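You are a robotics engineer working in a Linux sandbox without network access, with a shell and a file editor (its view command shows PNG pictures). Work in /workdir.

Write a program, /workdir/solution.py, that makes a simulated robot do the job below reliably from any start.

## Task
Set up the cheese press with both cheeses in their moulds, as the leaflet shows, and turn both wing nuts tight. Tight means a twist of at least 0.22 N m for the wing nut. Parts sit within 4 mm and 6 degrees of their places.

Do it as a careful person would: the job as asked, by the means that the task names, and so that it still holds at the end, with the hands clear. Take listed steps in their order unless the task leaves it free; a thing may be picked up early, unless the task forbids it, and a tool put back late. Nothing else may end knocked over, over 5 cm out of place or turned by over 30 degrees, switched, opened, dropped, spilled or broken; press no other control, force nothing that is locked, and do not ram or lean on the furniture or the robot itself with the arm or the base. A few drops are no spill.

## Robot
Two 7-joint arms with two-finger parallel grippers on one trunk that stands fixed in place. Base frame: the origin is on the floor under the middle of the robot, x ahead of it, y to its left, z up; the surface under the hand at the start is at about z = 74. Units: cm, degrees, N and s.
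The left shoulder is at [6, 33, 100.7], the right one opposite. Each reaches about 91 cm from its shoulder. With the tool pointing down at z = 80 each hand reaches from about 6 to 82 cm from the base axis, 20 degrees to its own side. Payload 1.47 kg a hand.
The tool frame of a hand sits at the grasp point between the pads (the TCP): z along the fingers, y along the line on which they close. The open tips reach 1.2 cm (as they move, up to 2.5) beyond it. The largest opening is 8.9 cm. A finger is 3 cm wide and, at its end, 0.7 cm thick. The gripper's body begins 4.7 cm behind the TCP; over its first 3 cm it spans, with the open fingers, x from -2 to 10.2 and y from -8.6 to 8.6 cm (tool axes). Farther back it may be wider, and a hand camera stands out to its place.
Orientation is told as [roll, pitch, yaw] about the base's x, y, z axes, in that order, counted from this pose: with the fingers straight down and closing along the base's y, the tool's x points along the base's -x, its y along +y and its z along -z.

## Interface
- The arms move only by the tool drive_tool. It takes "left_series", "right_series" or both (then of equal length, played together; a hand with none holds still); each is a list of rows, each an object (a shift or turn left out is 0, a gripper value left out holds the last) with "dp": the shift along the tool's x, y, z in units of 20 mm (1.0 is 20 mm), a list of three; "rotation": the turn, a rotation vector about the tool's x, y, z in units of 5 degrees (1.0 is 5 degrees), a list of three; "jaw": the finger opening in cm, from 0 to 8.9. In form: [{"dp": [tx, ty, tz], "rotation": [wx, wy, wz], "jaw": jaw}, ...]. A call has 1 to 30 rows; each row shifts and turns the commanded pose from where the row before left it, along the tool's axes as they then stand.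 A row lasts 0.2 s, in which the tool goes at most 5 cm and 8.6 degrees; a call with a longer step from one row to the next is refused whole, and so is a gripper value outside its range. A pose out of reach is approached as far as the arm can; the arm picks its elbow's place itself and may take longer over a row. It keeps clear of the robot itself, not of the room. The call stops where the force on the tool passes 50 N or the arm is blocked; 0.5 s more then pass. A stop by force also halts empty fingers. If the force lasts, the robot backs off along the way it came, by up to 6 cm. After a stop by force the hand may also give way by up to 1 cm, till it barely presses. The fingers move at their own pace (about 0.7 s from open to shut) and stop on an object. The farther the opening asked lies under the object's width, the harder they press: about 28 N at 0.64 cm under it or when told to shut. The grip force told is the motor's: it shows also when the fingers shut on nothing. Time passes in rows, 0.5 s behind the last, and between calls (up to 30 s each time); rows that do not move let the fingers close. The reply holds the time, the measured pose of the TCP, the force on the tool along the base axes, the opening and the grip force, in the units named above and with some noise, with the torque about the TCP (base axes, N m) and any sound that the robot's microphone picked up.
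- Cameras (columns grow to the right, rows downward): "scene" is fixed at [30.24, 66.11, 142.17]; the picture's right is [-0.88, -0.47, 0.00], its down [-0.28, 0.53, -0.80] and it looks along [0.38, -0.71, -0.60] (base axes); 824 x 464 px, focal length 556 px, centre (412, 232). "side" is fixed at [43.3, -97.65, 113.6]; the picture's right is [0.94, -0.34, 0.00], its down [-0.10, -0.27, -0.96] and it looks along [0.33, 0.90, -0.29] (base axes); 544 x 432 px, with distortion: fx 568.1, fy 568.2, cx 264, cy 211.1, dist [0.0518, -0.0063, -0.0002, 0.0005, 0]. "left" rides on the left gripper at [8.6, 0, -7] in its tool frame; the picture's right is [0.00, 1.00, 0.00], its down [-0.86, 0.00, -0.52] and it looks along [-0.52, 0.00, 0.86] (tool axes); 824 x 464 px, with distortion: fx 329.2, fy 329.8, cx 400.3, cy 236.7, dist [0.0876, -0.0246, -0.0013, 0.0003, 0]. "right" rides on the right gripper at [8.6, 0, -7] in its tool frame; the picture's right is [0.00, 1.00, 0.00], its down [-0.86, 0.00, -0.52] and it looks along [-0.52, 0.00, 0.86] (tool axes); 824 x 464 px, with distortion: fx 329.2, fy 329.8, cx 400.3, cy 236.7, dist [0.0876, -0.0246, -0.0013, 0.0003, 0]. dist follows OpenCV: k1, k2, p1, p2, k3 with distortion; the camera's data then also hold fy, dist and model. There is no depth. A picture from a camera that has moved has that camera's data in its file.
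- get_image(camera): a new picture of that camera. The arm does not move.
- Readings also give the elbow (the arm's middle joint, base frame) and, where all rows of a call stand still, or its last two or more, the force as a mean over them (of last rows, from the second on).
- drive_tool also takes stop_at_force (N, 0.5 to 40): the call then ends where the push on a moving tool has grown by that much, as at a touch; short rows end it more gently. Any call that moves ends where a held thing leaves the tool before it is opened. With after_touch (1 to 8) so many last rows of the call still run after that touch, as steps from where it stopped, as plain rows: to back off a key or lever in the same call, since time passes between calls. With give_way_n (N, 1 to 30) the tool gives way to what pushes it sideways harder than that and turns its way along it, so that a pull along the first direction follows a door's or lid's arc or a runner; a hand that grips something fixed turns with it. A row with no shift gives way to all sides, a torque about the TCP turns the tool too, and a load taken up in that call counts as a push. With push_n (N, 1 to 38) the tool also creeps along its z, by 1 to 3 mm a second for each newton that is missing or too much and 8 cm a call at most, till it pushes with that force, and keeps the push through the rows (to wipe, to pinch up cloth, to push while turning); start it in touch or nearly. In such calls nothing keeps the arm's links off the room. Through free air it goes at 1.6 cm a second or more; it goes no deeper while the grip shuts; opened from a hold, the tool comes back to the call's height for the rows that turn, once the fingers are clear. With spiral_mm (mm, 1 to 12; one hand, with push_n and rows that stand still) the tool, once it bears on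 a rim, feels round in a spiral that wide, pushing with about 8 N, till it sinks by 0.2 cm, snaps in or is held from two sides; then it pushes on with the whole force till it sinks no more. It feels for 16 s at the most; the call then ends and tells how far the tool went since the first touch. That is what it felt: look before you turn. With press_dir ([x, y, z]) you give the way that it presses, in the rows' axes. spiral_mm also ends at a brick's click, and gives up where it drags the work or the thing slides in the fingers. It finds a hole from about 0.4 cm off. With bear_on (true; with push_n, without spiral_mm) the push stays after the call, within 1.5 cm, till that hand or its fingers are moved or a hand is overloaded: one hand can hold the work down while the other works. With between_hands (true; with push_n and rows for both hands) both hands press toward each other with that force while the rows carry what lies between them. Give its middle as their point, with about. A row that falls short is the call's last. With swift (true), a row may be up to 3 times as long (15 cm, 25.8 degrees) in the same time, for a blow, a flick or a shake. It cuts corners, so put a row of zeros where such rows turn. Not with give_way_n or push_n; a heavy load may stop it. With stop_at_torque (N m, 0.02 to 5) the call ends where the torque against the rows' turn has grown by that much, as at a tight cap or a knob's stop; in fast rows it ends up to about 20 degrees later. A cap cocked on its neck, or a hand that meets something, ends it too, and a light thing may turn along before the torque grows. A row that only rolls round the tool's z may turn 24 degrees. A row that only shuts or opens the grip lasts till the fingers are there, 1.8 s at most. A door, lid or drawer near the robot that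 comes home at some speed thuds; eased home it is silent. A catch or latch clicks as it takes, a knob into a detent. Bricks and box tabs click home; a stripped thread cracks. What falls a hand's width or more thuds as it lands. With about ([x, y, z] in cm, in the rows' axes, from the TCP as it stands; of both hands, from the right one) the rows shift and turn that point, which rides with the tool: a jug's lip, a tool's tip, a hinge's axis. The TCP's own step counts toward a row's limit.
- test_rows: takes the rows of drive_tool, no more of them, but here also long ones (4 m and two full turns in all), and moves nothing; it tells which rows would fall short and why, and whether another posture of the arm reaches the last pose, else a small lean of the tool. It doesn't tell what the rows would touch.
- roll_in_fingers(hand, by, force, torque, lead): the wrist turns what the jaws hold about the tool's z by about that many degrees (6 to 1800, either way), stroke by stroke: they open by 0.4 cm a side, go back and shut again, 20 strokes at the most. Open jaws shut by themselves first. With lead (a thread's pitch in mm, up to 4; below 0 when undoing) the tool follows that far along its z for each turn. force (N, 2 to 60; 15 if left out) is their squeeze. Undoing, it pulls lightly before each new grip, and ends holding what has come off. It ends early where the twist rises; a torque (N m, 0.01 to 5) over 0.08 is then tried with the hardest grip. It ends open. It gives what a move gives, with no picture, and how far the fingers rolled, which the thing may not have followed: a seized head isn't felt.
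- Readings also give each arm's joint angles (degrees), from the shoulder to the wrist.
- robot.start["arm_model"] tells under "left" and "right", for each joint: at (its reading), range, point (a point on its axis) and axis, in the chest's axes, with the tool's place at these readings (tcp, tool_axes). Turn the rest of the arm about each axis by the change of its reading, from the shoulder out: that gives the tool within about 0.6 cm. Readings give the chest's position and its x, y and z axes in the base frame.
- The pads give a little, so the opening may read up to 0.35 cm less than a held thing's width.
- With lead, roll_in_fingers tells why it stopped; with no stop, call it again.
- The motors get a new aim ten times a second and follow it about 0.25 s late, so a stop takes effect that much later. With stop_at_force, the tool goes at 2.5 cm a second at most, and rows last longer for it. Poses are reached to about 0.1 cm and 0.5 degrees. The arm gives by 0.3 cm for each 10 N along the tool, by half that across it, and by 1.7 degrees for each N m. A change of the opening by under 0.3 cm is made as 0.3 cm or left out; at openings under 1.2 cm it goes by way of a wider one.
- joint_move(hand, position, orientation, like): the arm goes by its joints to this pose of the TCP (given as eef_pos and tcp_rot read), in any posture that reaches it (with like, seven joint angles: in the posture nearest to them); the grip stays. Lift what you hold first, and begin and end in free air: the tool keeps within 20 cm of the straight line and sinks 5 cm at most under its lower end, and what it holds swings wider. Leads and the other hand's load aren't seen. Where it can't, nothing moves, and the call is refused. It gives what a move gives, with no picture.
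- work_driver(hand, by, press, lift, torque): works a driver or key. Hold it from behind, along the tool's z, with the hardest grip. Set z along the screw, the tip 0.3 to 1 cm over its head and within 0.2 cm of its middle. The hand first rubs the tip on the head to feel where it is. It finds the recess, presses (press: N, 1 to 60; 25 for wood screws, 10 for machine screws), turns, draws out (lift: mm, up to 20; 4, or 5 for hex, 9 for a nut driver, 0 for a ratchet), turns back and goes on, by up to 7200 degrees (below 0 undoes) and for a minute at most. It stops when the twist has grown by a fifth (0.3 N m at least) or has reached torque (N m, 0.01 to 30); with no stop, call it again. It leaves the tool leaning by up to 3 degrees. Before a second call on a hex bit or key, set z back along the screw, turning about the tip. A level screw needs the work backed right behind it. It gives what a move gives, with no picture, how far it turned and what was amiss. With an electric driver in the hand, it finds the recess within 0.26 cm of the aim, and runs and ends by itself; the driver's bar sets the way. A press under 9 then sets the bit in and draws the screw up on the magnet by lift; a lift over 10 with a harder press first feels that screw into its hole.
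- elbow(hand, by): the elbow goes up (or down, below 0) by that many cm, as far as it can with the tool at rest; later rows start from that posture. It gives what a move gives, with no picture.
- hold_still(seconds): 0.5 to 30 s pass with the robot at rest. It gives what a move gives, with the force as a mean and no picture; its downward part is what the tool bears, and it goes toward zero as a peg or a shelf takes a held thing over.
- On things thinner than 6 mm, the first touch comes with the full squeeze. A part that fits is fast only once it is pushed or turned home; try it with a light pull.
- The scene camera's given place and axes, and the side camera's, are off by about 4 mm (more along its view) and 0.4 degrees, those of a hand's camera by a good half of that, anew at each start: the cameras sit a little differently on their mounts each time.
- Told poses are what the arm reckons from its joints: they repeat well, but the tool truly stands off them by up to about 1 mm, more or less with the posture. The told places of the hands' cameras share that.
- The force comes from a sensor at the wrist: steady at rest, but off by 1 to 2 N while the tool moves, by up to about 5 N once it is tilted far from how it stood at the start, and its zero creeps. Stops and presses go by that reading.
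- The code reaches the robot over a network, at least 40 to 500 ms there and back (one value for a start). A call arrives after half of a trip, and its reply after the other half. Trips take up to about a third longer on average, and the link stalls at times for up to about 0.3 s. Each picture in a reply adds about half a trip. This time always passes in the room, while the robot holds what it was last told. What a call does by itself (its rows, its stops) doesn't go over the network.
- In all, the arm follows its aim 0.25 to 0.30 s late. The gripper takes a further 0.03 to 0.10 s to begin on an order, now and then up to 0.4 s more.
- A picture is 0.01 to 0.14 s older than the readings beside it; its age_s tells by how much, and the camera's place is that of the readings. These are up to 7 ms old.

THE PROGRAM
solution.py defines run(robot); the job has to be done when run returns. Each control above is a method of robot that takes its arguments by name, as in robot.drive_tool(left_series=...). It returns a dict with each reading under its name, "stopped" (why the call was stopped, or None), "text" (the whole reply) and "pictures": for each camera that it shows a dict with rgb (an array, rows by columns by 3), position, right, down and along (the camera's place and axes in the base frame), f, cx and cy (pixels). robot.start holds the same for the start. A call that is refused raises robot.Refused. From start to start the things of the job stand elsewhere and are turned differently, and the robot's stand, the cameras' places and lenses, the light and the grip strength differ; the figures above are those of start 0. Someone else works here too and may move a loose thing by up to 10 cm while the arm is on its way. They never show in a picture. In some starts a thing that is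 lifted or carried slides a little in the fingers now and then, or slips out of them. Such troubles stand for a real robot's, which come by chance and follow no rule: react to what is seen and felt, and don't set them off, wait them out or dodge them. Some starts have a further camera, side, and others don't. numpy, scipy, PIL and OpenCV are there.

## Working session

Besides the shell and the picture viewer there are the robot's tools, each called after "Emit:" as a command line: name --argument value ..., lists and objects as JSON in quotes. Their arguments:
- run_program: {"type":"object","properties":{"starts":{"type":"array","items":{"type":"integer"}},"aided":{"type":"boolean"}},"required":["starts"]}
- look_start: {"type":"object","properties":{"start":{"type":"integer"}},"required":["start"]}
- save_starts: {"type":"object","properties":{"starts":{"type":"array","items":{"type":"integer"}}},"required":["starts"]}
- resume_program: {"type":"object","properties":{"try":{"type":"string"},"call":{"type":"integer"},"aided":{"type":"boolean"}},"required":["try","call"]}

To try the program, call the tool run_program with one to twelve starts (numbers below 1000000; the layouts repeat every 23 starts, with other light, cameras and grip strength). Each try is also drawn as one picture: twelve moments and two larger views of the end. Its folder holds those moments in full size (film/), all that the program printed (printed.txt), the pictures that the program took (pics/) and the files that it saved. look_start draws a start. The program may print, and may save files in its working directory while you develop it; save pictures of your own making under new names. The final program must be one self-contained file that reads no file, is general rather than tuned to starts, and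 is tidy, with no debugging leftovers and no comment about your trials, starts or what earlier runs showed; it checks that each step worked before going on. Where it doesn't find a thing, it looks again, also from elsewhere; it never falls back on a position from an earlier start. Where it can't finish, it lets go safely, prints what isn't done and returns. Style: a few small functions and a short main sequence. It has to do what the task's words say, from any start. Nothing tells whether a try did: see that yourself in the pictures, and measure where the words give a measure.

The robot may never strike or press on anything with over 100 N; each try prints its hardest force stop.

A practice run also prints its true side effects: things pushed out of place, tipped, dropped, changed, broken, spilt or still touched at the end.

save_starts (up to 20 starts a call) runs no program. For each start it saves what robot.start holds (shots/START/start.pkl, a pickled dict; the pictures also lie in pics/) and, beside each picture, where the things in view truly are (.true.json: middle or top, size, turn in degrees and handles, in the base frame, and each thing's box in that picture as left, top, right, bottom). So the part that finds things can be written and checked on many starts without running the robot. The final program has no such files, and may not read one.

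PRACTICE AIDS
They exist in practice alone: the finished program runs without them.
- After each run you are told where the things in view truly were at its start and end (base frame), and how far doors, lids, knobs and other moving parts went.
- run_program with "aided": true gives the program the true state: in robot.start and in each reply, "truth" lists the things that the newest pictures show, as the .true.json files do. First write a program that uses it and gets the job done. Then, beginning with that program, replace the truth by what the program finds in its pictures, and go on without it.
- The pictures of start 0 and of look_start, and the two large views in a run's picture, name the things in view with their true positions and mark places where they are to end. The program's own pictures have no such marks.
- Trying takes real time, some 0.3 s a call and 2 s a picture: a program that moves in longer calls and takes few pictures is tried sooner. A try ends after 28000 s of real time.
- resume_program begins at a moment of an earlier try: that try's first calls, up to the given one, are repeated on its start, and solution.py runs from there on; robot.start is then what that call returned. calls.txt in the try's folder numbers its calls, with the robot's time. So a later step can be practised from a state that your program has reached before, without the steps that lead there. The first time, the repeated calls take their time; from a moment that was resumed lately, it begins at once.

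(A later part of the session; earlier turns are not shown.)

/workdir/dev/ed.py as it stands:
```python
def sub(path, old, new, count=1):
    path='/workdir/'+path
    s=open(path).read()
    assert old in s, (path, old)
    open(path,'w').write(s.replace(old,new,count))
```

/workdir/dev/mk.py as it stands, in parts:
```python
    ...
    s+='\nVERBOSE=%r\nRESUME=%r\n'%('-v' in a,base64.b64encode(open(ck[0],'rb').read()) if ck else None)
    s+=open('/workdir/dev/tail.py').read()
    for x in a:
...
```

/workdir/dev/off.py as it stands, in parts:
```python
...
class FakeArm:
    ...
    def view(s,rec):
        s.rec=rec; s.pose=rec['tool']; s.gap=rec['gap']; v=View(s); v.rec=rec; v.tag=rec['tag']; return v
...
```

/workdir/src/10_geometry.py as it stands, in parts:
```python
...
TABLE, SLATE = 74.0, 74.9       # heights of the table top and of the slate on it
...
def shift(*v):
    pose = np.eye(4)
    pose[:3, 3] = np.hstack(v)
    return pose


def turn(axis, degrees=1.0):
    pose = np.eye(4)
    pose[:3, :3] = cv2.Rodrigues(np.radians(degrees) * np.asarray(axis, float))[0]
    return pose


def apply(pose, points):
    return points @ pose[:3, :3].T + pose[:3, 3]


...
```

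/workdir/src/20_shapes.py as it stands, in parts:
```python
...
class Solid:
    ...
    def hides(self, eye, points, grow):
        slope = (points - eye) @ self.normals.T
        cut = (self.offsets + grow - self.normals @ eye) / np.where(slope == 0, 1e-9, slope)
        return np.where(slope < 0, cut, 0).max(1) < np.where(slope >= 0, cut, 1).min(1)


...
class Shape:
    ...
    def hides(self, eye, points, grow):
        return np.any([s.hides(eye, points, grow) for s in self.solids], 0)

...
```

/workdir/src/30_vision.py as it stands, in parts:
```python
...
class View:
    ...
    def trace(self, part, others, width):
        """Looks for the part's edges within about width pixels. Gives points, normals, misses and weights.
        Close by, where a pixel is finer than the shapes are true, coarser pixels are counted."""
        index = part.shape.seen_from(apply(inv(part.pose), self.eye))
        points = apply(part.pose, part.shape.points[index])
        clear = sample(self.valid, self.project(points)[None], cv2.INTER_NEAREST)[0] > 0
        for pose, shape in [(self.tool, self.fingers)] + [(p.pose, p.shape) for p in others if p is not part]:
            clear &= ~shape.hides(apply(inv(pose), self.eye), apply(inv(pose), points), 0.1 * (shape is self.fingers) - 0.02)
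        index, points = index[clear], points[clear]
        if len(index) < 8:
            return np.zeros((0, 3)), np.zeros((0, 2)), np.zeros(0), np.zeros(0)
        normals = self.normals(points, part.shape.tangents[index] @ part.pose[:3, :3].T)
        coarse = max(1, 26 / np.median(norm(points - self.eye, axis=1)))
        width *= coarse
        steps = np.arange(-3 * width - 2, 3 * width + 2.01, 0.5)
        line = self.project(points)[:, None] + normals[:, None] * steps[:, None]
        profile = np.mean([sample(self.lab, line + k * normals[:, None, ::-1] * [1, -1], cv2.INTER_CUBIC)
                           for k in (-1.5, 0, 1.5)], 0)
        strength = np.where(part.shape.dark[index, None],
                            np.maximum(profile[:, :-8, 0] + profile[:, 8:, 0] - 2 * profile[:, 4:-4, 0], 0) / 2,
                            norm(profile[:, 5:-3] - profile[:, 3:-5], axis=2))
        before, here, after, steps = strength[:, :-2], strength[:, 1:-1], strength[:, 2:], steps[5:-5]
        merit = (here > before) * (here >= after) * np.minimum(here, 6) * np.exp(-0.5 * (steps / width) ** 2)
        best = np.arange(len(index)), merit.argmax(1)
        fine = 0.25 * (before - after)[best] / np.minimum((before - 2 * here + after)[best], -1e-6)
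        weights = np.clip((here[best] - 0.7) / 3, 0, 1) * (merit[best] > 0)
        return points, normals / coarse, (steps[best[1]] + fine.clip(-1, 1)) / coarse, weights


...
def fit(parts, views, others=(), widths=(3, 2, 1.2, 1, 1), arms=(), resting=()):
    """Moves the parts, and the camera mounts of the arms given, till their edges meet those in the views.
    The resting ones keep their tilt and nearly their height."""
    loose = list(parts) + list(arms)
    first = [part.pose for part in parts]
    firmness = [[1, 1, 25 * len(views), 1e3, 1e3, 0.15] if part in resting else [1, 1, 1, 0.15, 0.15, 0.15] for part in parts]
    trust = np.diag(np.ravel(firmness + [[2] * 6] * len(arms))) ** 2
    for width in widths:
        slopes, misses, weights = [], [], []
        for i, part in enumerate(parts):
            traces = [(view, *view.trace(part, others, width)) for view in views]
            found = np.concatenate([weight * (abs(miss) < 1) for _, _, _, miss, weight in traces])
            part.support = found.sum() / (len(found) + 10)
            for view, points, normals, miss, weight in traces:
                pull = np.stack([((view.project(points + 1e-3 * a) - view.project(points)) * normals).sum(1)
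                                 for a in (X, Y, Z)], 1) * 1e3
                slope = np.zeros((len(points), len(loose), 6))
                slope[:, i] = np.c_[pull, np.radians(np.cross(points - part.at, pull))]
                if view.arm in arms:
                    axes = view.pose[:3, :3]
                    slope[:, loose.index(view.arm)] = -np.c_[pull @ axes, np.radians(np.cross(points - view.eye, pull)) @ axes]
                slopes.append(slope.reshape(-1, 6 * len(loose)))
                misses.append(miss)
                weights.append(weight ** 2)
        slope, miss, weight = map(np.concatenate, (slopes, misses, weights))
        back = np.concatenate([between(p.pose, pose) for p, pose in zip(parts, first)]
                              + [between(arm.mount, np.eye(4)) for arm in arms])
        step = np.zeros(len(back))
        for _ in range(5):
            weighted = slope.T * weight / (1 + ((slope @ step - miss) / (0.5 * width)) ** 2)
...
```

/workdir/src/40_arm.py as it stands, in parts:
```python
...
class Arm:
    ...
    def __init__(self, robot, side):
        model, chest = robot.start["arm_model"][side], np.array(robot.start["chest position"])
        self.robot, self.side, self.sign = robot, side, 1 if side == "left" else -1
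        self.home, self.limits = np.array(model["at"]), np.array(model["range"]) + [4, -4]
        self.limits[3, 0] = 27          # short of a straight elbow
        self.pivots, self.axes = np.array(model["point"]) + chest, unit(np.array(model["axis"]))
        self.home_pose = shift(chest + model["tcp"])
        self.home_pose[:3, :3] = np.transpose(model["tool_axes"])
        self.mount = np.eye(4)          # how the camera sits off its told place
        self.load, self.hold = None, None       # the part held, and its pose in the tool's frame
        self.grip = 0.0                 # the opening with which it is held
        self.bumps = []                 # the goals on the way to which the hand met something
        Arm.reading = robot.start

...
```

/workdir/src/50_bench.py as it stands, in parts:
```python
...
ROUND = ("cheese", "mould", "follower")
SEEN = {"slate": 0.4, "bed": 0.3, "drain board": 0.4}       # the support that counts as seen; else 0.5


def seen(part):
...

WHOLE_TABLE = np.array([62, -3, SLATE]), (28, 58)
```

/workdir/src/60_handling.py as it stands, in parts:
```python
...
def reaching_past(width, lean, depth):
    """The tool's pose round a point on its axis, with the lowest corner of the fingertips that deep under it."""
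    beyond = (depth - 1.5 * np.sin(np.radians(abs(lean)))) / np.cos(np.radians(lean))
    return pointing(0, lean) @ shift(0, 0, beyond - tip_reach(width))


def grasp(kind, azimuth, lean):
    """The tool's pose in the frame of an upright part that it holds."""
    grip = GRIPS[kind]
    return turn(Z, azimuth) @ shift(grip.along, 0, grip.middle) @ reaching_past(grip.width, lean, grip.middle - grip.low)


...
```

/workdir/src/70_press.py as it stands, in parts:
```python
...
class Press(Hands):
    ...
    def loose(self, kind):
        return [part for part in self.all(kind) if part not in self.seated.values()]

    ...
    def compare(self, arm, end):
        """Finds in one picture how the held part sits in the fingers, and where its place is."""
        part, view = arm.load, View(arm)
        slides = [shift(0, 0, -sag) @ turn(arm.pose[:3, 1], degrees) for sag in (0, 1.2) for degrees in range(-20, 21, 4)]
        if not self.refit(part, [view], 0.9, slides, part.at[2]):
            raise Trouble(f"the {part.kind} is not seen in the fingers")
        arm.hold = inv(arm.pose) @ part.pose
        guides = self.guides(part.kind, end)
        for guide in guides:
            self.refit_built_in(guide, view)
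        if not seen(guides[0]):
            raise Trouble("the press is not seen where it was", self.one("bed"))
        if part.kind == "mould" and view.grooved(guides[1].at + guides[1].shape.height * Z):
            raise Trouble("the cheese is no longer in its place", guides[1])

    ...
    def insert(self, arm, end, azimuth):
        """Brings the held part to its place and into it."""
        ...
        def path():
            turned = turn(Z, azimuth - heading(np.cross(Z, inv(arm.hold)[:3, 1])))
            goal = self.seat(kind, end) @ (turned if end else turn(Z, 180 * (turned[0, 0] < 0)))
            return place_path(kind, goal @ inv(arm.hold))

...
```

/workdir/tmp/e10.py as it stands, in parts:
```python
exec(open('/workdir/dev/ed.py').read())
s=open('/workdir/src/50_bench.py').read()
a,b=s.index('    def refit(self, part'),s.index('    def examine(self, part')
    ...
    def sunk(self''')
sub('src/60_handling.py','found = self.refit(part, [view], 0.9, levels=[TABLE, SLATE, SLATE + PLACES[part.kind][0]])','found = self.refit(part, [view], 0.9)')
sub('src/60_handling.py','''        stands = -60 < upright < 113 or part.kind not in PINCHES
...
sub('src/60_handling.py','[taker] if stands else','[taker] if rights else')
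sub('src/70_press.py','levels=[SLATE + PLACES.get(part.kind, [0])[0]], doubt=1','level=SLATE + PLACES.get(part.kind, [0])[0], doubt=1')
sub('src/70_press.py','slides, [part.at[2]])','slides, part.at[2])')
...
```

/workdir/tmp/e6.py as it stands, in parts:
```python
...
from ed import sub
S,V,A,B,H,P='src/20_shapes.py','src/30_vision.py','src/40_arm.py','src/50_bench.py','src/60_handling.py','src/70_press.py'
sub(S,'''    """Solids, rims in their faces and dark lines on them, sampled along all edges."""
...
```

```bash
cd /workdir && cat > tmp/e11.py <<'E'
import sys; sys.path.insert(0,'/workdir/dev')
from ed import sub
sub('src/30_vision.py','''        for pose, shape in [(self.tool, self.fingers)] + [(p.pose, p.shape) for p in others if p is not part]:
            clear &= ~shape.hides(apply(inv(pose), self.eye), apply(inv(pose), points), 0.1 * (shape is self.fingers) - 0.02)
''','''        screens = [(self.tool, self.fingers, 0.08)] + [(p.pose, p.shape, -0.02) for p in others if p is not part]
        for pose, shape, grow in screens:
            clear &= ~shape.hides(apply(inv(pose), self.eye), apply(inv(pose), points), grow)
''')
sub('src/30_vision.py','''    firmness = [[1, 1, 25 * len(views), 1e3, 1e3, 0.15] if part in resting else [1, 1, 1, 0.15, 0.15, 0.15] for part in parts]
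    trust = np.diag(np.ravel(firmness + [[2] * 6] * len(arms))) ** 2
''','''    at_rest, free = [1, 1, 25 * len(views), 1e3, 1e3, 0.15], [1, 1, 1, 0.15, 0.15, 0.15]
    trust = np.diag(np.ravel([at_rest if part in resting else free for part in parts] + [[2] * 6] * len(arms))) ** 2
''')
sub('src/30_vision.py','''                    axes = view.pose[:3, :3]
                    slope[:, loose.index(view.arm)] = -np.c_[pull @ axes, np.radians(np.cross(points - view.eye, pull)) @ axes]
''','''                    axes, spin = view.pose[:3, :3], np.radians(np.cross(points - view.eye, pull))
                    slope[:, loose.index(view.arm)] = -np.c_[pull @ axes, spin @ axes]
''')
sub('src/60_handling.py','''    return turn(Z, azimuth) @ shift(grip.along, 0, grip.middle) @ reaching_past(grip.width, lean, grip.middle - grip.low)
''','''    crossing = turn(Z, azimuth) @ shift(grip.along, 0, grip.middle)
    return crossing @ reaching_past(grip.width, lean, grip.middle - grip.low)
''')
sub('src/70_press.py','''        slides = [shift(0, 0, -sag) @ turn(arm.pose[:3, 1], degrees) for sag in (0, 1.2) for degrees in range(-20, 21, 4)]
''','''        slides = [shift(0, 0, -sag) @ turn(arm.pose[:3, 1], tilt) for sag in (0, 1.2) for tilt in range(-20, 21, 4)]
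''')
sub('src/40_arm.py','''        self.load, self.hold = None, None ''','''        self.grey = None                # the slate's colour as the camera sees it
        self.load, self.hold = None, None ''')
sub('src/50_bench.py','''

WHOLE_TABLE = np.array([62, -3, SLATE]), (28, 58)
''','')
sub('src/50_bench.py','''the support that counts as seen; else 0.5
''','''the support that counts as seen; else 0.5
WHOLE_TABLE = np.array([62, -3, SLATE]), (28, 58)           # the middle of the area searched, and its reach
''')
E
python3 tmp/e11.py && python3 dev/mk.py && awk 'length>120' src/*.py; tail -5 src/50_bench.py | cat -A | cut -c1-80; head -3 src/60_handling.py; cat dev/nuts.sh dev/lg.sh
```

```text
        slate.pose = levelled(slate.pose, TABLE)$
        self.take_stock(STOCK, views)$
        self.parts.append(Part("leaflet", slate.pose))$
$
$
# ---------------------------------------------------------------- handling

@dataclass
#!/bin/bash
for r in "$@"; do echo -n "$r: "; grep " turned " runs/$r/log.txt | sed -E 's/.*np.(True|False)_?, np.float64\((-?[0-9.e-]+)\).*/\1 \2/; s/.*\((True|False), np.float64\((-?[0-9.e-]+)\).*/\1 \2/' | awk '{printf "%s%d ", substr($1,1,1), $2/0.125*360}'; grep " stroke " runs/$r/log.txt | tail -2 | sed -E 's/.*stroke (.) z ([0-9.]+).*/\1\2/' | tr '\n' ' '; grep " stroke " runs/$r/log.txt | tail -1 | sed -E 's/.*\[\(([0-9.]+), [-0-9.]+\), \(([0-9.]+).*/\1 \2/'; done
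#!/bin/bash
# lg.sh run from to
awk -v a=${2:-0} -v b=${3:-99999} '$1>=a && $1<=b' /workdir/runs/$1/log.txt | grep -v " \. joint" | grep -v "take$\|insert$\|release$\|check_seated$" | grep -v "the force on the tool changed" | sed -e 's/  */ /g' | cut -c1-170
```

Emit:
run_program --starts '[110,111,112,113,114,115,116,117,121,127]' --aided true

```text
start 110: the program ran to its end; ended at 1191 s after 572 calls; force stops 0; side effects: none; picture: runs/028_start110/film.png
truly, at the start (base frame, cm): press bed middle [64.0, 5.5, 82.4], turned -90.0 degrees; drain board middle [45.7, 2.1, 76.8], turned -151.0 degrees; cheese mould middle [68.3, 23.9, 77.7], turned 95.0 degrees; small round cheese middle [59.0, 26.5, 76.7], turned -90.0 degrees; follower middle [68.2, -14.1, 77.3], turned 159.0 degrees; cheese mould middle [70.5, 42.9, 77.7], turned 45.0 degrees; small round cheese middle [68.1, 31.7, 76.7], turned 5.0 degrees; follower middle [59.8, -16.4, 77.3], turned -178.0 degrees; press bar middle [59.1, -28.7, 75.7], turned 180.0 degrees; wing nut middle [52.7, 43.6, 75.8], turned -80.0 degrees; wing nut middle [46.0, -18.9, 75.8], turned -114.0 degrees; coffee bean beaker middle [39.0, -70.0, 92.0], turned 90.0 degrees; sponge middle [53.5, -60.5, 89.6]; grounds cup middle [72.0, -73.0, 92.0], turned 90.0 degrees
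truly, at the end (base frame, cm): press bed middle [64.0, 5.5, 82.4], turned -90.0 degrees; drain board middle [63.9, 5.6, 79.5], turned -90.0 degrees; cheese mould middle [64.0, 10.5, 81.4], turned -133.0 degrees; small round cheese middle [64.0, 0.9, 80.4], turned -46.0 degrees; follower middle [64.1, 0.9, 84.6], turned 146.0 degrees; cheese mould middle [64.0, 0.9, 81.4], turned -47.0 degrees; small round cheese middle [64.0, 10.5, 80.4], turned 53.0 degrees; follower middle [64.0, 10.5, 84.6], turned -119.0 degrees; press bar middle [64.0, 5.6, 87.8], turned -90.0 degrees; wing nut middle [64.0, 17.1, 89.8], turned 117.0 degrees; wing nut middle [64.0, -6.1, 89.8], turned -60.0 degrees; sponge middle [53.5, -60.5, 89.6]; coffee bean beaker middle [39.0, -70.0, 92.0], turned 90.0 degrees
140 trouble take the follower is not where it was
140 search follower
234 trouble feel the wing nut slipped in the fingers
241 search wing nut
318 heard: thud
318 trouble set_down the wing nut slipped in the fingers
319 trouble set_down the wing nut slipped out of the fingers
319 search wing nut
calls 572 sim 1190.5 real 1439

start 111: the program ran to its end; ended at 1002 s after 486 calls; force stops 0; side effects: none; picture: runs/028_start111/film.png
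truly, at the start (base frame, cm): press bed middle [67.9, 5.3, 82.4], turned -91.0 degrees; drain board middle [54.4, 5.5, 76.8], turned -91.0 degrees; cheese mould middle [76.7, 24.0, 77.7], turned 109.0 degrees; small round cheese middle [63.1, 26.4, 76.7], turned -91.0 degrees; follower middle [73.1, -14.8, 77.3], turned -91.0 degrees; cheese mould middle [72.0, 44.2, 77.7], turned 39.0 degrees; small round cheese middle [71.0, 34.6, 76.7], turned -146.0 degrees; follower middle [63.6, -14.7, 77.3], turned -91.0 degrees; press bar middle [64.7, -27.8, 75.7], turned 0.0 degrees; wing nut middle [55.2, 35.3, 75.8], turned -177.0 degrees; wing nut middle [45.6, -5.6, 74.9], turned -57.0 degrees; cheese press parts board middle [64.4, 5.3, 74.4], turned -91.0 degrees
truly, at the end (base frame, cm): press bed middle [67.9, 5.3, 82.4], turned -91.0 degrees; drain board middle [67.9, 5.2, 79.5], turned -91.0 degrees; cheese mould middle [68.1, 10.0, 81.4], turned 161.0 degrees; small round cheese middle [68.0, 0.5, 80.4], turned -62.0 degrees; follower middle [68.0, 0.4, 84.6], turned -105.0 degrees; cheese mould middle [67.9, 0.4, 81.4], turned -48.0 degrees; small round cheese middle [68.1, 10.1, 80.4], turned -162.0 degrees; follower middle [68.2, 10.1, 84.6], turned -76.0 degrees; press bar middle [67.9, 5.2, 87.8], turned 89.0 degrees; wing nut middle [68.0, 16.9, 89.8], turned 141.0 degrees; wing nut middle [67.7, -6.3, 89.8], turned -70.0 degrees; coffee bean beaker middle [44.0, -70.0, 92.0], turned 90.0 degrees; sponge middle [58.5, -60.5, 89.6]
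calls 486 sim 1002.0 real 1304

start 112: the program ran to its end; ended at 1015 s after 484 calls; force stops 0; side effects: none; picture: runs/028_start112/film.png
truly, at the start (base frame, cm): press bed middle [64.2, 11.4, 82.4], turned -93.0 degrees; drain board middle [50.5, 10.5, 76.8], turned -90.0 degrees; cheese mould middle [73.6, 30.7, 77.7], turned -1.0 degrees; small round cheese middle [59.0, 31.5, 76.7], turned -90.0 degrees; follower middle [69.4, -7.2, 77.3], turned -15.0 degrees; cheese mould middle [74.6, 41.9, 77.7], turned -25.0 degrees; small round cheese middle [58.0, 43.5, 76.7], turned 11.0 degrees; follower middle [60.0, -9.5, 77.3], turned -90.0 degrees; press bar middle [63.6, -27.3, 75.7], turned 13.0 degrees; wing nut middle [53.9, -3.1, 75.8], turned 105.0 degrees; wing nut middle [45.1, -10.6, 75.8], turned 5.0 degrees; cheese press parts board middle [60.5, 10.5, 74.4], turned -90.0 degrees
truly, at the end (base frame, cm): press bed middle [64.2, 11.4, 82.4], turned -93.0 degrees; drain board middle [64.2, 11.4, 79.5], turned -92.0 degrees; cheese mould middle [64.1, 6.6, 81.4], turned -78.0 degrees; small round cheese middle [64.1, 6.5, 80.4], turned -64.0 degrees; follower middle [64.2, 6.7, 84.6], turned -46.0 degrees; cheese mould middle [64.5, 16.1, 81.4], turned 18.0 degrees; small round cheese middle [64.6, 16.2, 80.4], turned -34.0 degrees; follower middle [64.5, 16.2, 84.6], turned -79.0 degrees; press bar middle [64.2, 11.4, 87.8], turned 87.0 degrees; wing nut middle [64.7, 23.0, 89.8], turned 167.0 degrees; wing nut middle [63.7, -0.2, 89.8], turned 125.0 degrees; coffee bean beaker middle [39.0, -65.0, 92.0], turned 90.0 degrees; sponge middle [53.5, -55.5, 89.6]
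calls 484 sim 1015.0 real 1288

start 113: the program ran to its end; ended at 989 s after 449 calls; force stops 0; side effects: none; picture: runs/028_start113/film.png
truly, at the start (base frame, cm): press bed middle [62.1, -4.6, 82.4], turned 79.0 degrees; drain board middle [40.9, -13.7, 76.6], turned -2.0 degrees; cheese mould middle [71.0, 17.1, 77.7], turned -151.0 degrees; small round cheese middle [59.0, 16.5, 76.7], turned -90.0 degrees; follower middle [68.0, -24.1, 77.3], turned -69.0 degrees; cheese mould middle [72.6, 27.8, 77.7], turned 48.0 degrees; small round cheese middle [61.4, 32.5, 76.7], turned 13.0 degrees; follower middle [60.0, -24.5, 77.3], turned -90.0 degrees; press bar middle [65.5, -35.4, 75.7], turned -17.0 degrees; wing nut middle [39.6, 12.5, 74.9], turned -86.0 degrees; wing nut middle [47.0, -29.3, 75.8], turned 9.0 degrees; cheese press parts board middle [60.5, -4.5, 74.4], turned -90.0 degrees
truly, at the end (base frame, cm): press bed middle [62.1, -4.6, 82.4], turned 79.0 degrees; drain board middle [62.1, -4.6, 79.5], turned -100.0 degrees; cheese mould middle [63.1, 0.2, 81.4], turned -86.0 degrees; small round cheese middle [63.1, 0.2, 80.4], turned -57.0 degrees; follower middle [61.4, -9.3, 84.6], turned -110.0 degrees; cheese mould middle [61.4, -9.3, 81.4], turned -33.0 degrees; small round cheese middle [61.4, -9.3, 80.4], turned -26.0 degrees; follower middle [63.1, 0.2, 84.6], turned -58.0 degrees; press bar middle [62.1, -4.5, 87.8], turned 79.0 degrees; wing nut middle [64.3, 6.8, 89.8], turned -110.0 degrees; wing nut middle [60.0, -16.0, 89.8], turned -37.0 degrees; sponge middle [53.5, -70.5, 89.6]; coffee bean beaker middle [39.0, -80.0, 92.0], turned 90.0 degrees
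calls 449 sim 989.3 real 1243

start 114: the program ran to its end; ended at 1074 s after 497 calls; force stops 0; side effects: none; picture: runs/028_start114/film.png
truly, at the start (base frame, cm): press bed middle [64.0, -4.5, 82.4], turned -90.0 degrees; drain board middle [47.6, -9.6, 76.8], turned -1.0 degrees; cheese mould middle [69.5, 16.5, 77.7], turned -90.0 degrees; small round cheese middle [57.9, 13.9, 76.7], turned 61.0 degrees; follower middle [69.5, -24.5, 77.3], turned -90.0 degrees; cheese mould middle [67.9, 29.8, 77.7], turned 72.0 degrees; small round cheese middle [57.8, 31.3, 76.7], turned -45.0 degrees; follower middle [58.9, -24.1, 77.3], turned -87.0 degrees; press bar middle [63.7, -42.7, 75.7], turned 108.0 degrees; wing nut middle [48.3, 10.0, 75.8], turned 92.0 degrees; wing nut middle [41.0, -19.9, 74.9], turned 67.0 degrees; cheese press parts board middle [60.5, -4.5, 74.4], turned -90.0 degrees
truly, at the end (base frame, cm): press bed middle [64.0, -4.5, 82.4], turned -90.0 degrees; drain board middle [64.0, -4.5, 79.5], turned -90.0 degrees; cheese mould middle [64.0, 0.4, 81.4], turned -9.0 degrees; small round cheese middle [64.1, 0.4, 80.4], turned 122.0 degrees; follower middle [64.2, -9.3, 84.6], turned -102.0 degrees; cheese mould middle [64.1, -9.3, 81.4], turned 12.0 degrees; small round cheese middle [64.1, -9.2, 80.4], turned -9.0 degrees; follower middle [64.1, 0.4, 84.6], turned -76.0 degrees; press bar middle [64.1, -4.4, 87.8], turned -90.0 degrees; wing nut middle [64.0, 7.1, 89.8], turned 136.0 degrees; wing nut middle [64.0, -16.1, 89.8], turned -89.0 degrees; sponge middle [53.5, -70.5, 89.6]; coffee bean beaker middle [39.0, -80.0, 92.0], turned 90.0 degrees
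55 trouble take the cheese lies otherwise than it seemed
calls 497 sim 1073.6 real 1324

start 115: the program ran to its end; ended at 1058 s after 494 calls; force stops 0; side effects: none; picture: runs/028_start115/film.png
truly, at the start (base frame, cm): press bed middle [67.9, -11.1, 82.4], turned 87.0 degrees; drain board middle [50.1, -3.7, 76.8], turned -9.0 degrees; cheese mould middle [73.0, 11.3, 77.7], turned 93.0 degrees; small round cheese middle [64.0, 11.5, 76.7], turned -90.0 degrees; follower middle [74.5, -29.5, 77.3], turned -90.0 degrees; cheese mould middle [81.7, 26.1, 77.7], turned -3.0 degrees; small round cheese middle [63.1, 28.0, 76.7], turned -120.0 degrees; follower middle [63.8, -30.8, 77.3], turned -68.0 degrees; press bar middle [77.5, -41.0, 75.7], turned -17.0 degrees; wing nut middle [46.5, 6.9, 74.9], turned -31.0 degrees; wing nut middle [53.2, -24.6, 75.8], turned 83.0 degrees; cheese press parts board middle [65.5, -9.5, 74.4], turned -90.0 degrees
truly, at the end (base frame, cm): press bed middle [67.9, -11.1, 82.4], turned 87.0 degrees; drain board middle [68.0, -11.0, 79.5], turned -93.0 degrees; cheese mould middle [67.8, -15.8, 81.4], turned 42.0 degrees; small round cheese middle [68.0, -6.3, 80.4], turned -91.0 degrees; follower middle [67.8, -15.7, 84.6], turned -106.0 degrees; cheese mould middle [68.1, -6.2, 81.4], turned 17.0 degrees; small round cheese middle [67.9, -15.7, 80.4], turned -156.0 degrees; follower middle [68.0, -6.2, 84.6], turned -43.0 degrees; press bar middle [67.9, -11.0, 87.8], turned 87.0 degrees; wing nut middle [68.5, 0.5, 89.8], turned -117.0 degrees; wing nut middle [67.4, -22.7, 89.8], turned -16.0 degrees; sponge middle [58.5, -75.5, 89.6]
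224 trouble feel the wing nut slipped in the fingers
231 search wing nut
303 trouble feel the wing nut slipped in the fingers
310 search wing nut
calls 494 sim 1057.7 real 1331

start 116: the program ran to its end; ended at 1164 s after 514 calls; force stops 0; side effects: none; picture: runs/028_start116/film.png
truly, at the start (base frame, cm): press bed middle [64.0, 0.5, 82.4], turned -90.0 degrees; drain board middle [44.7, -0.9, 76.8], turned 111.0 degrees; cheese mould middle [67.7, 22.2, 77.7], turned 50.0 degrees; small round cheese middle [59.0, 21.5, 76.7], turned -90.0 degrees; follower middle [72.5, -18.5, 77.3], turned 73.0 degrees; cheese mould middle [71.6, 36.5, 77.7], turned 169.0 degrees; small round cheese middle [59.0, 38.2, 76.7], turned -76.0 degrees; follower middle [60.0, -19.5, 77.3], turned -90.0 degrees; press bar middle [66.0, -34.9, 75.7], turned 154.0 degrees; wing nut middle [51.0, 33.5, 75.8], turned -142.0 degrees; wing nut middle [42.3, -16.1, 75.0], turned -72.0 degrees; cheese press parts board middle [60.5, 0.5, 74.4], turned -90.0 degrees
truly, at the end (base frame, cm): press bed middle [64.0, 0.5, 82.4], turned -90.0 degrees; drain board middle [64.0, 0.5, 79.5], turned 90.0 degrees; cheese mould middle [64.1, -4.3, 81.4], turned 0.0 degrees; small round cheese middle [64.1, 5.3, 80.4], turned -42.0 degrees; follower middle [64.1, -4.2, 84.6], turned 57.0 degrees; cheese mould middle [64.1, 5.3, 81.4], turned -126.0 degrees; small round cheese middle [64.1, -4.3, 80.4], turned -107.0 degrees; follower middle [64.1, 5.3, 84.6], turned -78.0 degrees; press bar middle [64.0, 0.5, 87.8], turned -90.0 degrees; wing nut middle [64.0, 12.1, 89.8], turned 147.0 degrees; wing nut middle [64.0, -11.1, 89.8], turned -92.0 degrees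; sponge middle [53.5, -65.5, 89.6]; coffee bean beaker middle [39.0, -75.0, 92.0], turned 90.0 degrees
27 search wing nut
calls 514 sim 1164.1 real 1378

start 117: the program ran to its end; ended at 1033 s after 495 calls; force stops 0; side effects: none; picture: runs/028_start117/film.png
truly, at the start (base frame, cm): press bed middle [68.2, -3.8, 82.4], turned -90.0 degrees; drain board middle [49.5, -6.8, 76.8], turned -78.0 degrees; cheese mould middle [73.7, 17.2, 77.7], turned -90.0 degrees; small round cheese middle [63.2, 17.2, 76.7], turned -90.0 degrees; follower middle [77.0, -21.7, 77.3], turned 97.0 degrees; cheese mould middle [72.7, 33.5, 77.7], turned -141.0 degrees; small round cheese middle [75.7, 24.6, 76.7], turned 94.0 degrees; follower middle [64.1, -23.8, 77.3], turned -90.0 degrees; press bar middle [75.6, -34.9, 75.7], turned -154.0 degrees; wing nut middle [55.6, 12.3, 75.8], turned 72.0 degrees; wing nut middle [54.0, -20.0, 75.8], turned 77.0 degrees
truly, at the end (base frame, cm): press bed middle [68.2, -3.8, 82.4], turned -90.0 degrees; drain board middle [68.2, -3.8, 79.5], turned -90.0 degrees; cheese mould middle [68.3, 1.0, 81.4], turned -32.0 degrees; small round cheese middle [68.2, -8.6, 80.4], turned -105.0 degrees; follower middle [68.4, -8.7, 84.6], turned 80.0 degrees; cheese mould middle [68.3, -8.7, 81.4], turned 146.0 degrees; small round cheese middle [68.3, 1.0, 80.4], turned 154.0 degrees; follower middle [68.4, 0.9, 84.6], turned -76.0 degrees; press bar middle [68.3, -3.8, 87.8], turned -90.0 degrees; wing nut middle [68.2, 7.8, 89.8], turned -57.0 degrees; wing nut middle [68.2, -15.4, 89.8], turned 94.0 degrees; sponge middle [58.5, -70.5, 89.6]; coffee bean beaker middle [44.0, -80.0, 92.0], turned 90.0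 degrees
calls 495 sim 1033.1 real 1287

start 121: the program ran to its end; ended at 1035 s after 494 calls; force stops 0; side effects: none; picture: runs/028_start121/film.png
truly, at the start (base frame, cm): press bed middle [69.0, 5.5, 82.4], turned -90.0 degrees; drain board middle [50.7, -2.8, 76.8], turned 167.0 degrees; cheese mould middle [74.5, 26.5, 77.7], turned -90.0 degrees; small round cheese middle [64.0, 26.5, 76.7], turned -90.0 degrees; follower middle [74.5, -14.5, 77.3], turned -90.0 degrees; cheese mould middle [83.9, 33.8, 77.4], turned -36.0 degrees; small round cheese middle [73.2, 39.3, 76.7], turned 158.0 degrees; follower middle [63.2, -15.6, 77.3], turned 126.0 degrees; press bar middle [69.5, -26.7, 75.7], turned -8.0 degrees; wing nut middle [52.1, 15.9, 75.8], turned -59.0 degrees; wing nut middle [49.1, -14.6, 75.8], turned -24.0 degrees; cheese press parts board middle [65.5, 5.5, 74.4], turned -90.0 degrees
truly, at the end (base frame, cm): press bed middle [69.0, 5.5, 82.4], turned -90.0 degrees; drain board middle [69.1, 5.5, 79.5], turned 90.0 degrees; cheese mould middle [69.1, 0.7, 81.4], turned -147.0 degrees; small round cheese middle [69.1, 0.6, 80.4], turned -110.0 degrees; follower middle [69.2, 0.6, 84.6], turned -104.0 degrees; cheese mould middle [69.1, 10.2, 81.4], turned 37.0 degrees; small round cheese middle [69.2, 10.2, 80.4], turned 155.0 degrees; follower middle [69.1, 10.2, 84.6], turned 142.0 degrees; press bar middle [69.0, 5.5, 87.8], turned 90.0 degrees; wing nut middle [69.0, 17.1, 89.8], turned -76.0 degrees; wing nut middle [69.0, -6.1, 89.8], turned 93.0 degrees; coffee bean beaker middle [44.0, -70.0, 92.0], turned 90.0 degrees; sponge middle [58.5, -60.5, 89.6]
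55 trouble take the cheese lies otherwise than it seemed
61 trouble take the cheese lies otherwise than it seemed
131 trouble take the mould is not where it was
131 search mould
calls 494 sim 1034.9 real 1309

start 127: the program ran to its end; ended at 1239 s after 534 calls; force stops 0; side effects: none; picture: runs/028_start127/film.png
truly, at the start (base frame, cm): press bed middle [64.0, -4.5, 82.4], turned -90.0 degrees; drain board middle [47.1, 5.7, 76.8], turned -174.0 degrees; cheese mould middle [68.4, 14.1, 77.7], turned 1.0 degrees; small round cheese middle [59.0, 16.5, 76.7], turned -90.0 degrees; follower middle [71.3, -25.5, 77.3], turned -70.0 degrees; cheese mould middle [67.5, 34.0, 77.7], turned 137.0 degrees; small round cheese middle [78.3, 26.6, 76.5], turned 168.0 degrees; follower middle [57.6, -22.8, 77.3], turned 71.0 degrees; press bar middle [60.5, -34.5, 75.7], turned 0.0 degrees; wing nut middle [42.5, 19.8, 74.9], turned 12.0 degrees; wing nut middle [40.7, -21.7, 74.9], turned -14.0 degrees; cheese press parts board middle [60.5, -4.5, 74.4], turned -90.0 degrees
truly, at the end (base frame, cm): press bed middle [64.0, -4.5, 82.4], turned -90.0 degrees; drain board middle [64.0, -4.5, 79.5], turned -90.0 degrees; cheese mould middle [64.0, 0.2, 81.4], turned 119.0 degrees; small round cheese middle [64.1, -9.4, 80.4], turned -43.0 degrees; follower middle [64.2, -9.3, 84.6], turned -73.0 degrees; cheese mould middle [64.1, -9.3, 81.4], turned 41.0 degrees; small round cheese middle [64.0, 0.2, 80.4], turned 168.0 degrees; follower middle [64.0, 0.2, 84.6], turned 67.0 degrees; press bar middle [64.1, -4.4, 87.8], turned 90.0 degrees; wing nut middle [64.0, 7.1, 89.8], turned 152.0 degrees; wing nut middle [64.0, -16.1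, 89.8], turned -89.0 degrees; sponge middle [53.5, -70.5, 89.6]; coffee bean beaker middle [39.0, -80.0, 92.0], turned 90.0 degrees
27 search wing nut
101 trouble take the mould lies otherwise than it seemed
249 trouble feel the wing nut slipped in the fingers
258 search wing nut
329 trouble feel the wing nut slipped in the fingers
330 trouble set_down the wing nut slipped in the fingers
336 search wing nut
calls 534 sim 1238.9 real 1507
```

```bash
cd /workdir && dev/lg.sh 028_start114 49 62 | cut -c1-140; grep "candidate cheese" runs/028_start114/log.txt| cut -c1-140; echo; dev/lg.sh 028_start121 49 70| cut -c1-140; grep "candidate cheese" runs/028_start121/log.txt| cut -c1-140;dev/lg.sh 028_start121 125 146| cut -c1-140; echo; dev/lg.sh 028_start127 95 110| cut -c1-140; dev/nuts.sh 028_start11{0,1,2,3,4,5,6,7} 028_start12{1,7}
```

```text
 55 149 refit cheese [57.71 31.31 74.9 ] y6.3 t0.0 s0.89 err [-0.09 0.01 0. ] yaw 0.0 tilt 0
 55 149 TROUBLE in take the cheese lies otherwise than it seemed
 55 149 recover
 55 149 == cheese -1
 55 149 plan ('left', array([57.71, 31.31, 74.9 ]), (25, 315, 270))
 61 164 refit cheese [57.72 31.33 74.9 ] y8.1 t0.0 s0.89 err [-0.08 0.03 0. ] yaw 0.0 tilt 0
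  27    60  candidate cheese [57.77 31.32 74.9 ] y1.5 t0.0 s0.95 err [-0.03  0.02  0.  ] yaw 0.0 tilt 0
  27    60  candidate cheese [57.89 13.93 74.9 ] y2.6 t0.0 s0.96 err [-0.01  0.03  0.  ] yaw 0.0 tilt 0

 55 142 refit cheese [63.93 26.44 74.9 ] y4.6 t0.0 s0.89 err [-0.07 -0.06 0. ] yaw 0.0 tilt 0
 55 142 TROUBLE in take the cheese lies otherwise than it seemed
 55 142 recover
 55 142 == cheese -1
 55 142 plan ('left', array([63.93, 26.44, 74.9 ]), (30, 15, 270))
 61 157 refit cheese [63.9 26.38 74.9 ] y3.2 t0.0 s0.89 err [-0.1 -0.12 0. ] yaw 0.0 tilt 0
 61 157 TROUBLE in take the cheese lies otherwise than it seemed
 61 157 recover
 61 157 == cheese -1
 61 157 plan ('left', array([63.9 , 26.38, 74.9 ]), (25, 15, 270))
 67 171 refit cheese [63.92 26.37 74.9 ] y5.4 t0.0 s0.89 err [-0.08 -0.13 0. ] yaw 0.0 tilt 0
  27    58  candidate cheese [64.02 26.45 74.9 ] y1.2 t0.0 s0.96 err [ 0.02 -0.05  0.  ] yaw 0.0 tilt 0
  27    58  candidate cheese [73.27 39.27 74.9 ] y3.5 t0.0 s0.93 err [ 0.07 -0.03  0.  ] yaw 0.0 tilt 0
 125 280 refit mould [69.06 0.62 78.6 ] y-61.6 t0.0 s0.90 err [-0.04 -0.08 0. ] yaw 0.0 tilt 0
 125 280 refit drain board [69. 5.41 77.6 ] y89.8 t0.0 s0.85 err [ 0. -0.09 0. ] yaw -0.2 tilt 0
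 125 280 == mould 1
 125 280 plan ('left', array([83.19, 33.72, 74.81]), (38, 330, 330))
 131 294 refit mould [83.39 33.88 74.81] y2.5 t13.6 s0.11 err [-4.25 -4.76 0.74] yaw 0.0 tilt 0
 131 294 TROUBLE in take the mould is not where it was
 131 294 recover
 131 294 search mould
 138 304 refit mould [84.3 34.24 74.06] y-1.0 t6.1 s0.22 err [-3.7 -4.34 0.04] yaw 0.0 tilt 0
 138 304 candidate mould [88.31 38.45 74. ] y2.6 t0.0 s0.95 err [ 0.01 -0.15 -0. ] yaw 0.0 tilt 0
 138 304 == mould 1
 138 304 plan ('left', array([88.31, 38.45, 74. ]), (30, 0, 330))
 143 319 refit mould [88.27 38.44 74. ] y2.2 t0.0 s0.89 err [-0.03 -0.16 0. ] yaw 0.0 tilt 0

 95 237 refit cheese [63.87 0.1 78.6 ] y-0.2 t0.0 s0.88 err [-0.03 -0.1 0. ] yaw 0.0 tilt 0
 95 237 refit drain board [63.93 -4.65 77.6 ] y90.0 t0.0 s0.78 err [-0.07 -0.15 0. ] yaw -0.0 tilt 0
 95 237 == mould -1
 95 237 plan ('left', array([67.51, 33.96, 74.9 ]), (25, 345, 195))
 101 252 refit mould [67.54 33.91 74.9 ] y3.2 t0.0 s0.87 err [ 0.04 -0.09 0. ] yaw 0.0 tilt 0
 101 252 TROUBLE in take the mould lies otherwise than it seemed
 101 252 recover
 101 252 == mould -1
 101 252 plan ('left', array([67.54, 33.91, 74.9 ]), (25, 15, 195))
 107 266 refit mould [67.53 33.94 74.9 ] y5.0 t0.0 s0.93 err [ 0.03 -0.06 0. ] yaw 0.0 tilt 0bash: dev/nuts.sh: Permission denied
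```

```bash
cd /workdir && bash dev/nuts.sh 028_start11{0,1,2,3,4,5,6,7} 028_start12{1,7}; bash dev/lg.sh 028_start115 205 345 | cut -c1-165 | head -70
```

```text
028_start110: F2023 T2048 T145 T4 l89.80 r89.84 89.8 89.8
028_start111: F2032 T2053 T121 T5 l89.80 r89.83 89.8 89.8
028_start112: F2045 T2048 T99 T5 l89.81 r89.84 89.8 89.8
028_start113: F2020 T2204 T2 T3 l89.85 r89.78 89.8 89.8
028_start114: F2031 T2058 T110 T3 l89.81 r89.83 89.8 89.8
028_start115: F2030 T2160 T4 T4 l89.84 r89.80 89.8 89.8
028_start116: F2027 T2060 T107 T4 l89.81 r89.83 89.8 89.8
028_start117: F2027 T2050 T127 T4 l89.80 r89.84 89.8 89.8
028_start121: F2021 T2052 T156 T4 l89.79 r89.84 89.8 89.8
028_start127: F2046 T2056 T97 T4 l89.81 r89.83 89.8 89.8
 207 444 refit wing nut [ 52.35 -24.18 75.79] y83.0 t86.6 s0.78 err [ 0.24 -0.01 0.06] yaw 0.0 tilt 90
 213 456 refit wing nut [ 52.24 -24.24 75.85] y83.5 t91.7 s0.90 err [ 0.13 -0.08 0.02] yaw 0.5 tilt 90
 216 461 feel left 0.51 None
 219 466 set_down
 224 478 . drive r {'stop_at_force': 2.5} [52.99, -20.97, 77.8] gap 0.4 17.8 F [0.6, -0.4, 0.6] T [0.0, 0.03, -0.05] stopped in row 19 (right hand): the held thing l
 224 482 TROUBLE in feel the wing nut slipped in the fingers
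 224 482 recover
 224 482 set_down
 229 496 feel left 0.07 wing nut [ 53.51 -21.3 75.07] y28.0 t23.4 s0.90 err [ 1.54 -1.45 0.08] yaw 75.0 tilt 1
 231 499 search wing nut
 238 510 refit wing nut [ 53.82 -20.55 74.9 ] y19.9 t0.0 s0.28 err [ 1.42 -0.35 0. ] yaw 66.9 tilt 0
 238 510 candidate wing nut [ 52.61 -20.21 74.9 ] y132.8 t0.0 s0.88 err [ 0.21 -0.01 0. ] yaw -0.2 tilt 0
 238 510 == wing nut -1
 238 510 plan ('right', array([ 52.61, -20.21, 74.9 ]), (0, 180, 315))
 243 522 refit wing nut [ 52.53 -20.17 74.9 ] y133.1 t0.0 s0.91 err [0.13 0.03 0. ] yaw 0.1 tilt 0
 251 537 refit wing nut [ 64.93 -25.2 91.91] y-137.8 t0.0 s0.88 err [ 0.03 -0.1 0.01] yaw 0.2 tilt 1
 251 537 refit bar [ 68.09 -11.11 87. ] y-92.7 t0.0 s0.80 err [ 0.09 -0.11 0. ] yaw 0.3 tilt 0
 251 537 refit bed [ 68.12 -11.22 74.9 ] y87.1 t0.0 s0.78 err [ 0.22 -0.12 0.05] yaw 0.1 tilt 0
 254 544 feel left 1.10 wing nut [ 67.55 -22.78 89.95] y-137.8 t0.0 s0.88 err [ 0.05 -0.18 0.05] yaw 0.2 tilt 1
 255 544 . drive r {'push_n': 8, 'spiral_mm': 4} [67.46, -22.7, 92.17] gap 1.8 28.2 F [1.1, -0.1, 0.8] T [0.12, 0.04, 0.01] stopped in row 3 (right hand): it sank an
 255 547 start_thread
 258 553 feel left 1.00 wing nut [ 67.42 -22.76 89.26] y162.5 t0.5 s0.88 err [ 0.11 -0.06 -0.04] yaw 3.5 tilt 0
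 261 557 == wing nut 1
 261 557 plan None
 261 557 inspect
 267 566 refit wing nut [47.29 7.95 74.89] y-31.7 t88.3 s0.81 err [0.16 0.03 0.03] yaw -0.7 tilt 90
 267 566 shove
 276 588 plan None
 276 588 inspect
 283 600 refit wing nut [42.83 6.13 74.9 ] y-39.0 t90.1 s0.84 err [0.17 0.1 0. ] yaw -0.0 tilt 90
 290 616 refit wing nut [42.66 6.15 74.97] y-38.9 t91.8 s0.94 err [0.02 0.11 0.03] yaw 0.1 tilt 90
 293 623 feel left 0.48 None
 296 627 set_down
 298 631 REFUSED joint_move {'hand': 'left', 'position': [52.87017385411788, 6.015464570630395, 99.5], 'orientation': [-1.2722218725854067e-14, 68.0, -149.1382639726
 303 642 . drive l {'stop_at_force': 2.5} [52.84, 6.03, 77.79] gap 0.43 17.3 F [-1.0, 0.7, 1.4] T [0.08, -0.06, -0.03] stopped in row 20 (left hand): the held thing 
 303 646 TROUBLE in feel the wing nut slipped in the fingers
 303 646 recover
 303 646 set_down
 308 660 feel left 0.09 wing nut [53.21 6.23 75.11] y136.4 t24.2 s0.94 err [1.63 0.98 0.1 ] yaw -74.6 tilt 1
 310 663 search wing nut
 317 677 refit wing nut [53.29 5.53 74.9 ] y154.4 t0.0 s0.29 err [1.29 0.03 0. ] yaw -56.6 tilt 0
 317 677 candidate wing nut [52.02 5.53 74.9 ] y31.6 t0.0 s0.90 err [0.02 0.03 0. ] yaw 0.6 tilt 0
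 317 677 == wing nut 1
 317 677 plan ('left', array([52.02, 5.53, 74.9 ]), (5, 0, 270))
 322 688 refit wing nut [51.94 5.39 74.9 ] y31.4 t0.0 s0.92 err [-0.06 -0.11 0. ] yaw 0.4 tilt 0
 330 702 refit wing nut [64.94 0.58 92.04] y-2.8 t0.0 s0.84 err [-0.16 -0.12 0.04] yaw 0.2 tilt 1
 330 702 refit bar [ 67.93 -11.05 87. ] y-92.5 t0.0 s0.83 err [-0.07 -0.05 0. ] yaw 0.5 tilt 0
 330 702 refit bed [ 67.92 -11.13 74.9 ] y87.5 t0.0 s0.72 err [ 0.02 -0.03 0.05] yaw 0.5 tilt 0
 333 709 feel left 1.01 wing nut [68.44 0.47 89.86] y-2.3 t0.1 s0.84 err [-0.16 -0.03 -0.04] yaw 0.7 tilt 1
 334 709 . drive l {'push_n': 8, 'spiral_mm': 4} [68.24, 0.47, 92.21] gap 1.8 28.2 F [0.1, -0.6, 0.2] T [-0.01, 0.02, 0.02] stopped in row 3 (left hand): it sank and
 334 712 start_thread
 337 718 feel left 0.99 wing nut [68.4 0.49 89.17] y-62.4 t0.4 s0.84 err [-0.1 0. -0.13] yaw 2.6 tilt 0
 340 722 ==
 340 722 turn_down 1 88.69
 345 728 refit wing nut [68.39 0.54 89.35] y-64.7 t0.0 s0.93 err [-0.11 0.04 0.05] yaw 0.3 tilt 0
```

```bash
cd /workdir && for d in runs/02[478]_*; do grep -A4 " set_down$" $d/log.txt | grep -E "feel left.*wing nut|stop_at_force': 2.5" | sed -E 's/ +/ /g' | sed -E 's/.*(feel left [0-9.]+) wing nut \[[^]]*\] y[-0-9.]+ (t[0-9.]+) s[0-9.]+ err (\[[^]]*\]) (yaw.*)/\1 \2 \3 \4/; s/.*(gap [0-9.]+).*(stopped in row [0-9]+).*hand\): (.{20}).*/   \1 \2 \3/'; done | awk '{printf "%s | ", $0; if (NR%2==0) print ""}' | cut -c1-150 | head -40
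```

```text
   gap 4.52 stopped in row 20 the force on the too | feel left 0.19 t23.4 [-0.01 0.01 0.04] yaw 0.9 tilt 23 | 
feel left 0.14 t24.1 [ 0.02 -0.04 -0. ] yaw 0.3 tilt 21 |    gap 4.51 stopped in row 20 the force on the too | 
feel left 0.13 t23.8 [-0.05 -0.01 -0.05] yaw 1.5 tilt 21 |    gap 4.51 stopped in row 19 the force on the too | 
feel left 0.23 t88.1 [0.07 0.13 0.02] yaw -1.4 tilt 89 |    gap 4.51 stopped in row 20 the force on the too | 
feel left 0.25 t23.7 [ 0.02 -0.02 0.11] yaw 0.3 tilt 22 |    gap 4.49 stopped in row 20 the force on the too | 
feel left 0.12 t23.7 [-0.05 0.01 -0.03] yaw 0.8 tilt 22 |    gap 4.55 stopped in row 19 the force on the too | 
feel left 0.15 t21.7 [-0.05 0. -0.01] yaw -0.7 tilt 22 |    gap 4.48 stopped in row 20 the force on the too | 
feel left 0.21 t23.0 [0.09 0.04 0.05] yaw -2.1 tilt 22 |    gap 4.52 stopped in row 20 the force on the too | 
feel left 0.12 t23.8 [ 0.02 -0.06 -0.02] yaw 1.8 tilt 22 |    gap 4.51 stopped in row 19 the force on the too | 
feel left 0.18 t23.7 [-0.04 0.03 0.01] yaw 0.6 tilt 22 |    gap 4.51 stopped in row 18 the force on the too | 
feel left 0.29 t24.8 [-0.04 -0.05 0.15] yaw 0.3 tilt 22 | feel left 0.20 t88.1 [ 0.04 -0.1 0.01] yaw -0.5 tilt 90 | 
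   gap 4.52 stopped in row 20 the force on the too | feel left 0.23 t23.4 [-0.01 -0.05 0.07] yaw 0.1 tilt 22 | 
   gap 4.52 stopped in row 19 the force on the too | feel left 0.20 t23.6 [ 0.11 -0.06 0.05] yaw -0.9 tilt 22 | 
feel left 0.07 t23.8 [ 0.04 0.22 -0.12] yaw 0.7 tilt 22 |    gap 4.52 stopped in row 20 the force on the too | 
feel left 0.16 t24.2 [ 0.08 0. -0.01] yaw -1.1 tilt 22 |    gap 4.52 stopped in row 20 the force on the too | 
feel left 0.11 t23.6 [-0.05 0.02 -0.03] yaw 1.4 tilt 22 | feel left 0.08 t23.7 [-0.21 0.02 -0.08] yaw -0.7 tilt 22 | 
   gap 4.52 stopped in row 19 the force on the too | feel left 0.20 t87.6 [-0.08 0.04 0.03] yaw -0.6 tilt 89 | 
   gap 4.52 stopped in row 20 the force on the too | feel left 0.19 t23.6 [ 0.02 -0.04 0.04] yaw -1.4 tilt 22 | 
   gap 5.67 stopped in row 19 the force on the too |    gap 4.51 stopped in row 19 the force on the too | 
feel left 0.21 t23.4 [0.06 0.07 0.06] yaw -0.1 tilt 22 |    gap 4.59 stopped in row 20 the force on the too | 
feel left 0.14 t87.9 [ 0.02 0.16 -0.08] yaw 2.5 tilt 91 |    gap 4.56 stopped in row 20 the force on the too | 
feel left 0.24 t87.9 [-0.01 0.16 0.02] yaw 5.6 tilt 91 |    gap 4.48 stopped in row 19 the force on the too | 
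feel left 0.15 t24.2 [ 0.04 0.12 -0.01] yaw -0.8 tilt 22 |    gap 4.52 stopped in row 20 the force on the too | 
feel left 0.11 t24.0 [-0.14 0.15 -0.03] yaw 0.5 tilt 22 | feel left 0.15 t24.0 [ 0.05 -0.06 -0.02] yaw -0.8 tilt 21 | 
   gap 4.53 stopped in row 19 the force on the too | feel left 0.08 t23.6 [-0.12 0.1 -0.05] yaw 0.7 tilt 21 | 
feel left 0.15 t23.2 [-0.17 -0.05 0.01] yaw 1.1 tilt 22 |    gap 0.43 stopped in row 21 the held thing left  | 
feel left 0.08 t24.7 [ 1.82 -0.93 0.09] yaw 74.5 tilt 1 | feel left 0.13 t23.0 [-0.05 -0.09 -0.05] yaw 0.9 tilt 23 | 
   gap 4.52 stopped in row 19 the force on the too | feel left 0.29 t24.0 [0.03 0.05 0.14] yaw 2.0 tilt 22 | 
   gap 4.51 stopped in row 20 the force on the too | feel left 0.27 t23.5 [0.08 0.13 0.11] yaw 0.4 tilt 24 | 
   gap 4.51 stopped in row 20 the force on the too | feel left 0.25 t23.6 [-0.03 0.11 0.07] yaw 0.5 tilt 22 | 
   gap 4.51 stopped in row 20 the force on the too | feel left 0.15 t23.0 [-0.08 0.05 -0.04] yaw 1.4 tilt 21 | 
   gap 4.51 stopped in row 20 the force on the too | feel left 0.17 t24.2 [-0.05 -0.04 0. ] yaw 0.3 tilt 22 | 
   gap 4.51 stopped in row 20 the force on the too | feel left 0.21 t23.9 [-0.03 -0.02 0.07] yaw 0.9 tilt 21 | 
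   gap 4.51 stopped in row 20 the force on the too | feel left 0.18 t23.7 [-0.1 0.01 0.03] yaw 0.6 tilt 22 | 
   gap 4.6 stopped in row 19 the force on the too | feel left 0.24 t88.0 [ 0.01 0.01 -0.02] yaw -0.3 tilt 91 | 
   gap 4.52 stopped in row 20 the force on the too | feel left 0.18 t23.7 [-0.05 0.01 0.03] yaw -0.2 tilt 23 | 
   gap 4.52 stopped in row 20 the force on the too | feel left 0.14 t22.8 [-0.03 0.14 -0.01] yaw 1.4 tilt 22 | 
   gap 5.72 stopped in row 14 the force on the too |    gap 4.52 stopped in row 19 the force on the too | 
feel left 0.21 t88.3 [-0.08 0.15 0.03] yaw -0.5 tilt 89 |    gap 4.52 stopped in row 20 the force on the too | 
feel left 0.12 t23.6 [ 0.11 0.02 -0.07] yaw -0.4 tilt 22 | feel left 0.06 t23.7 [ 0.04 -0.12 -0.16] yaw -0.5 tilt 22 | 
```

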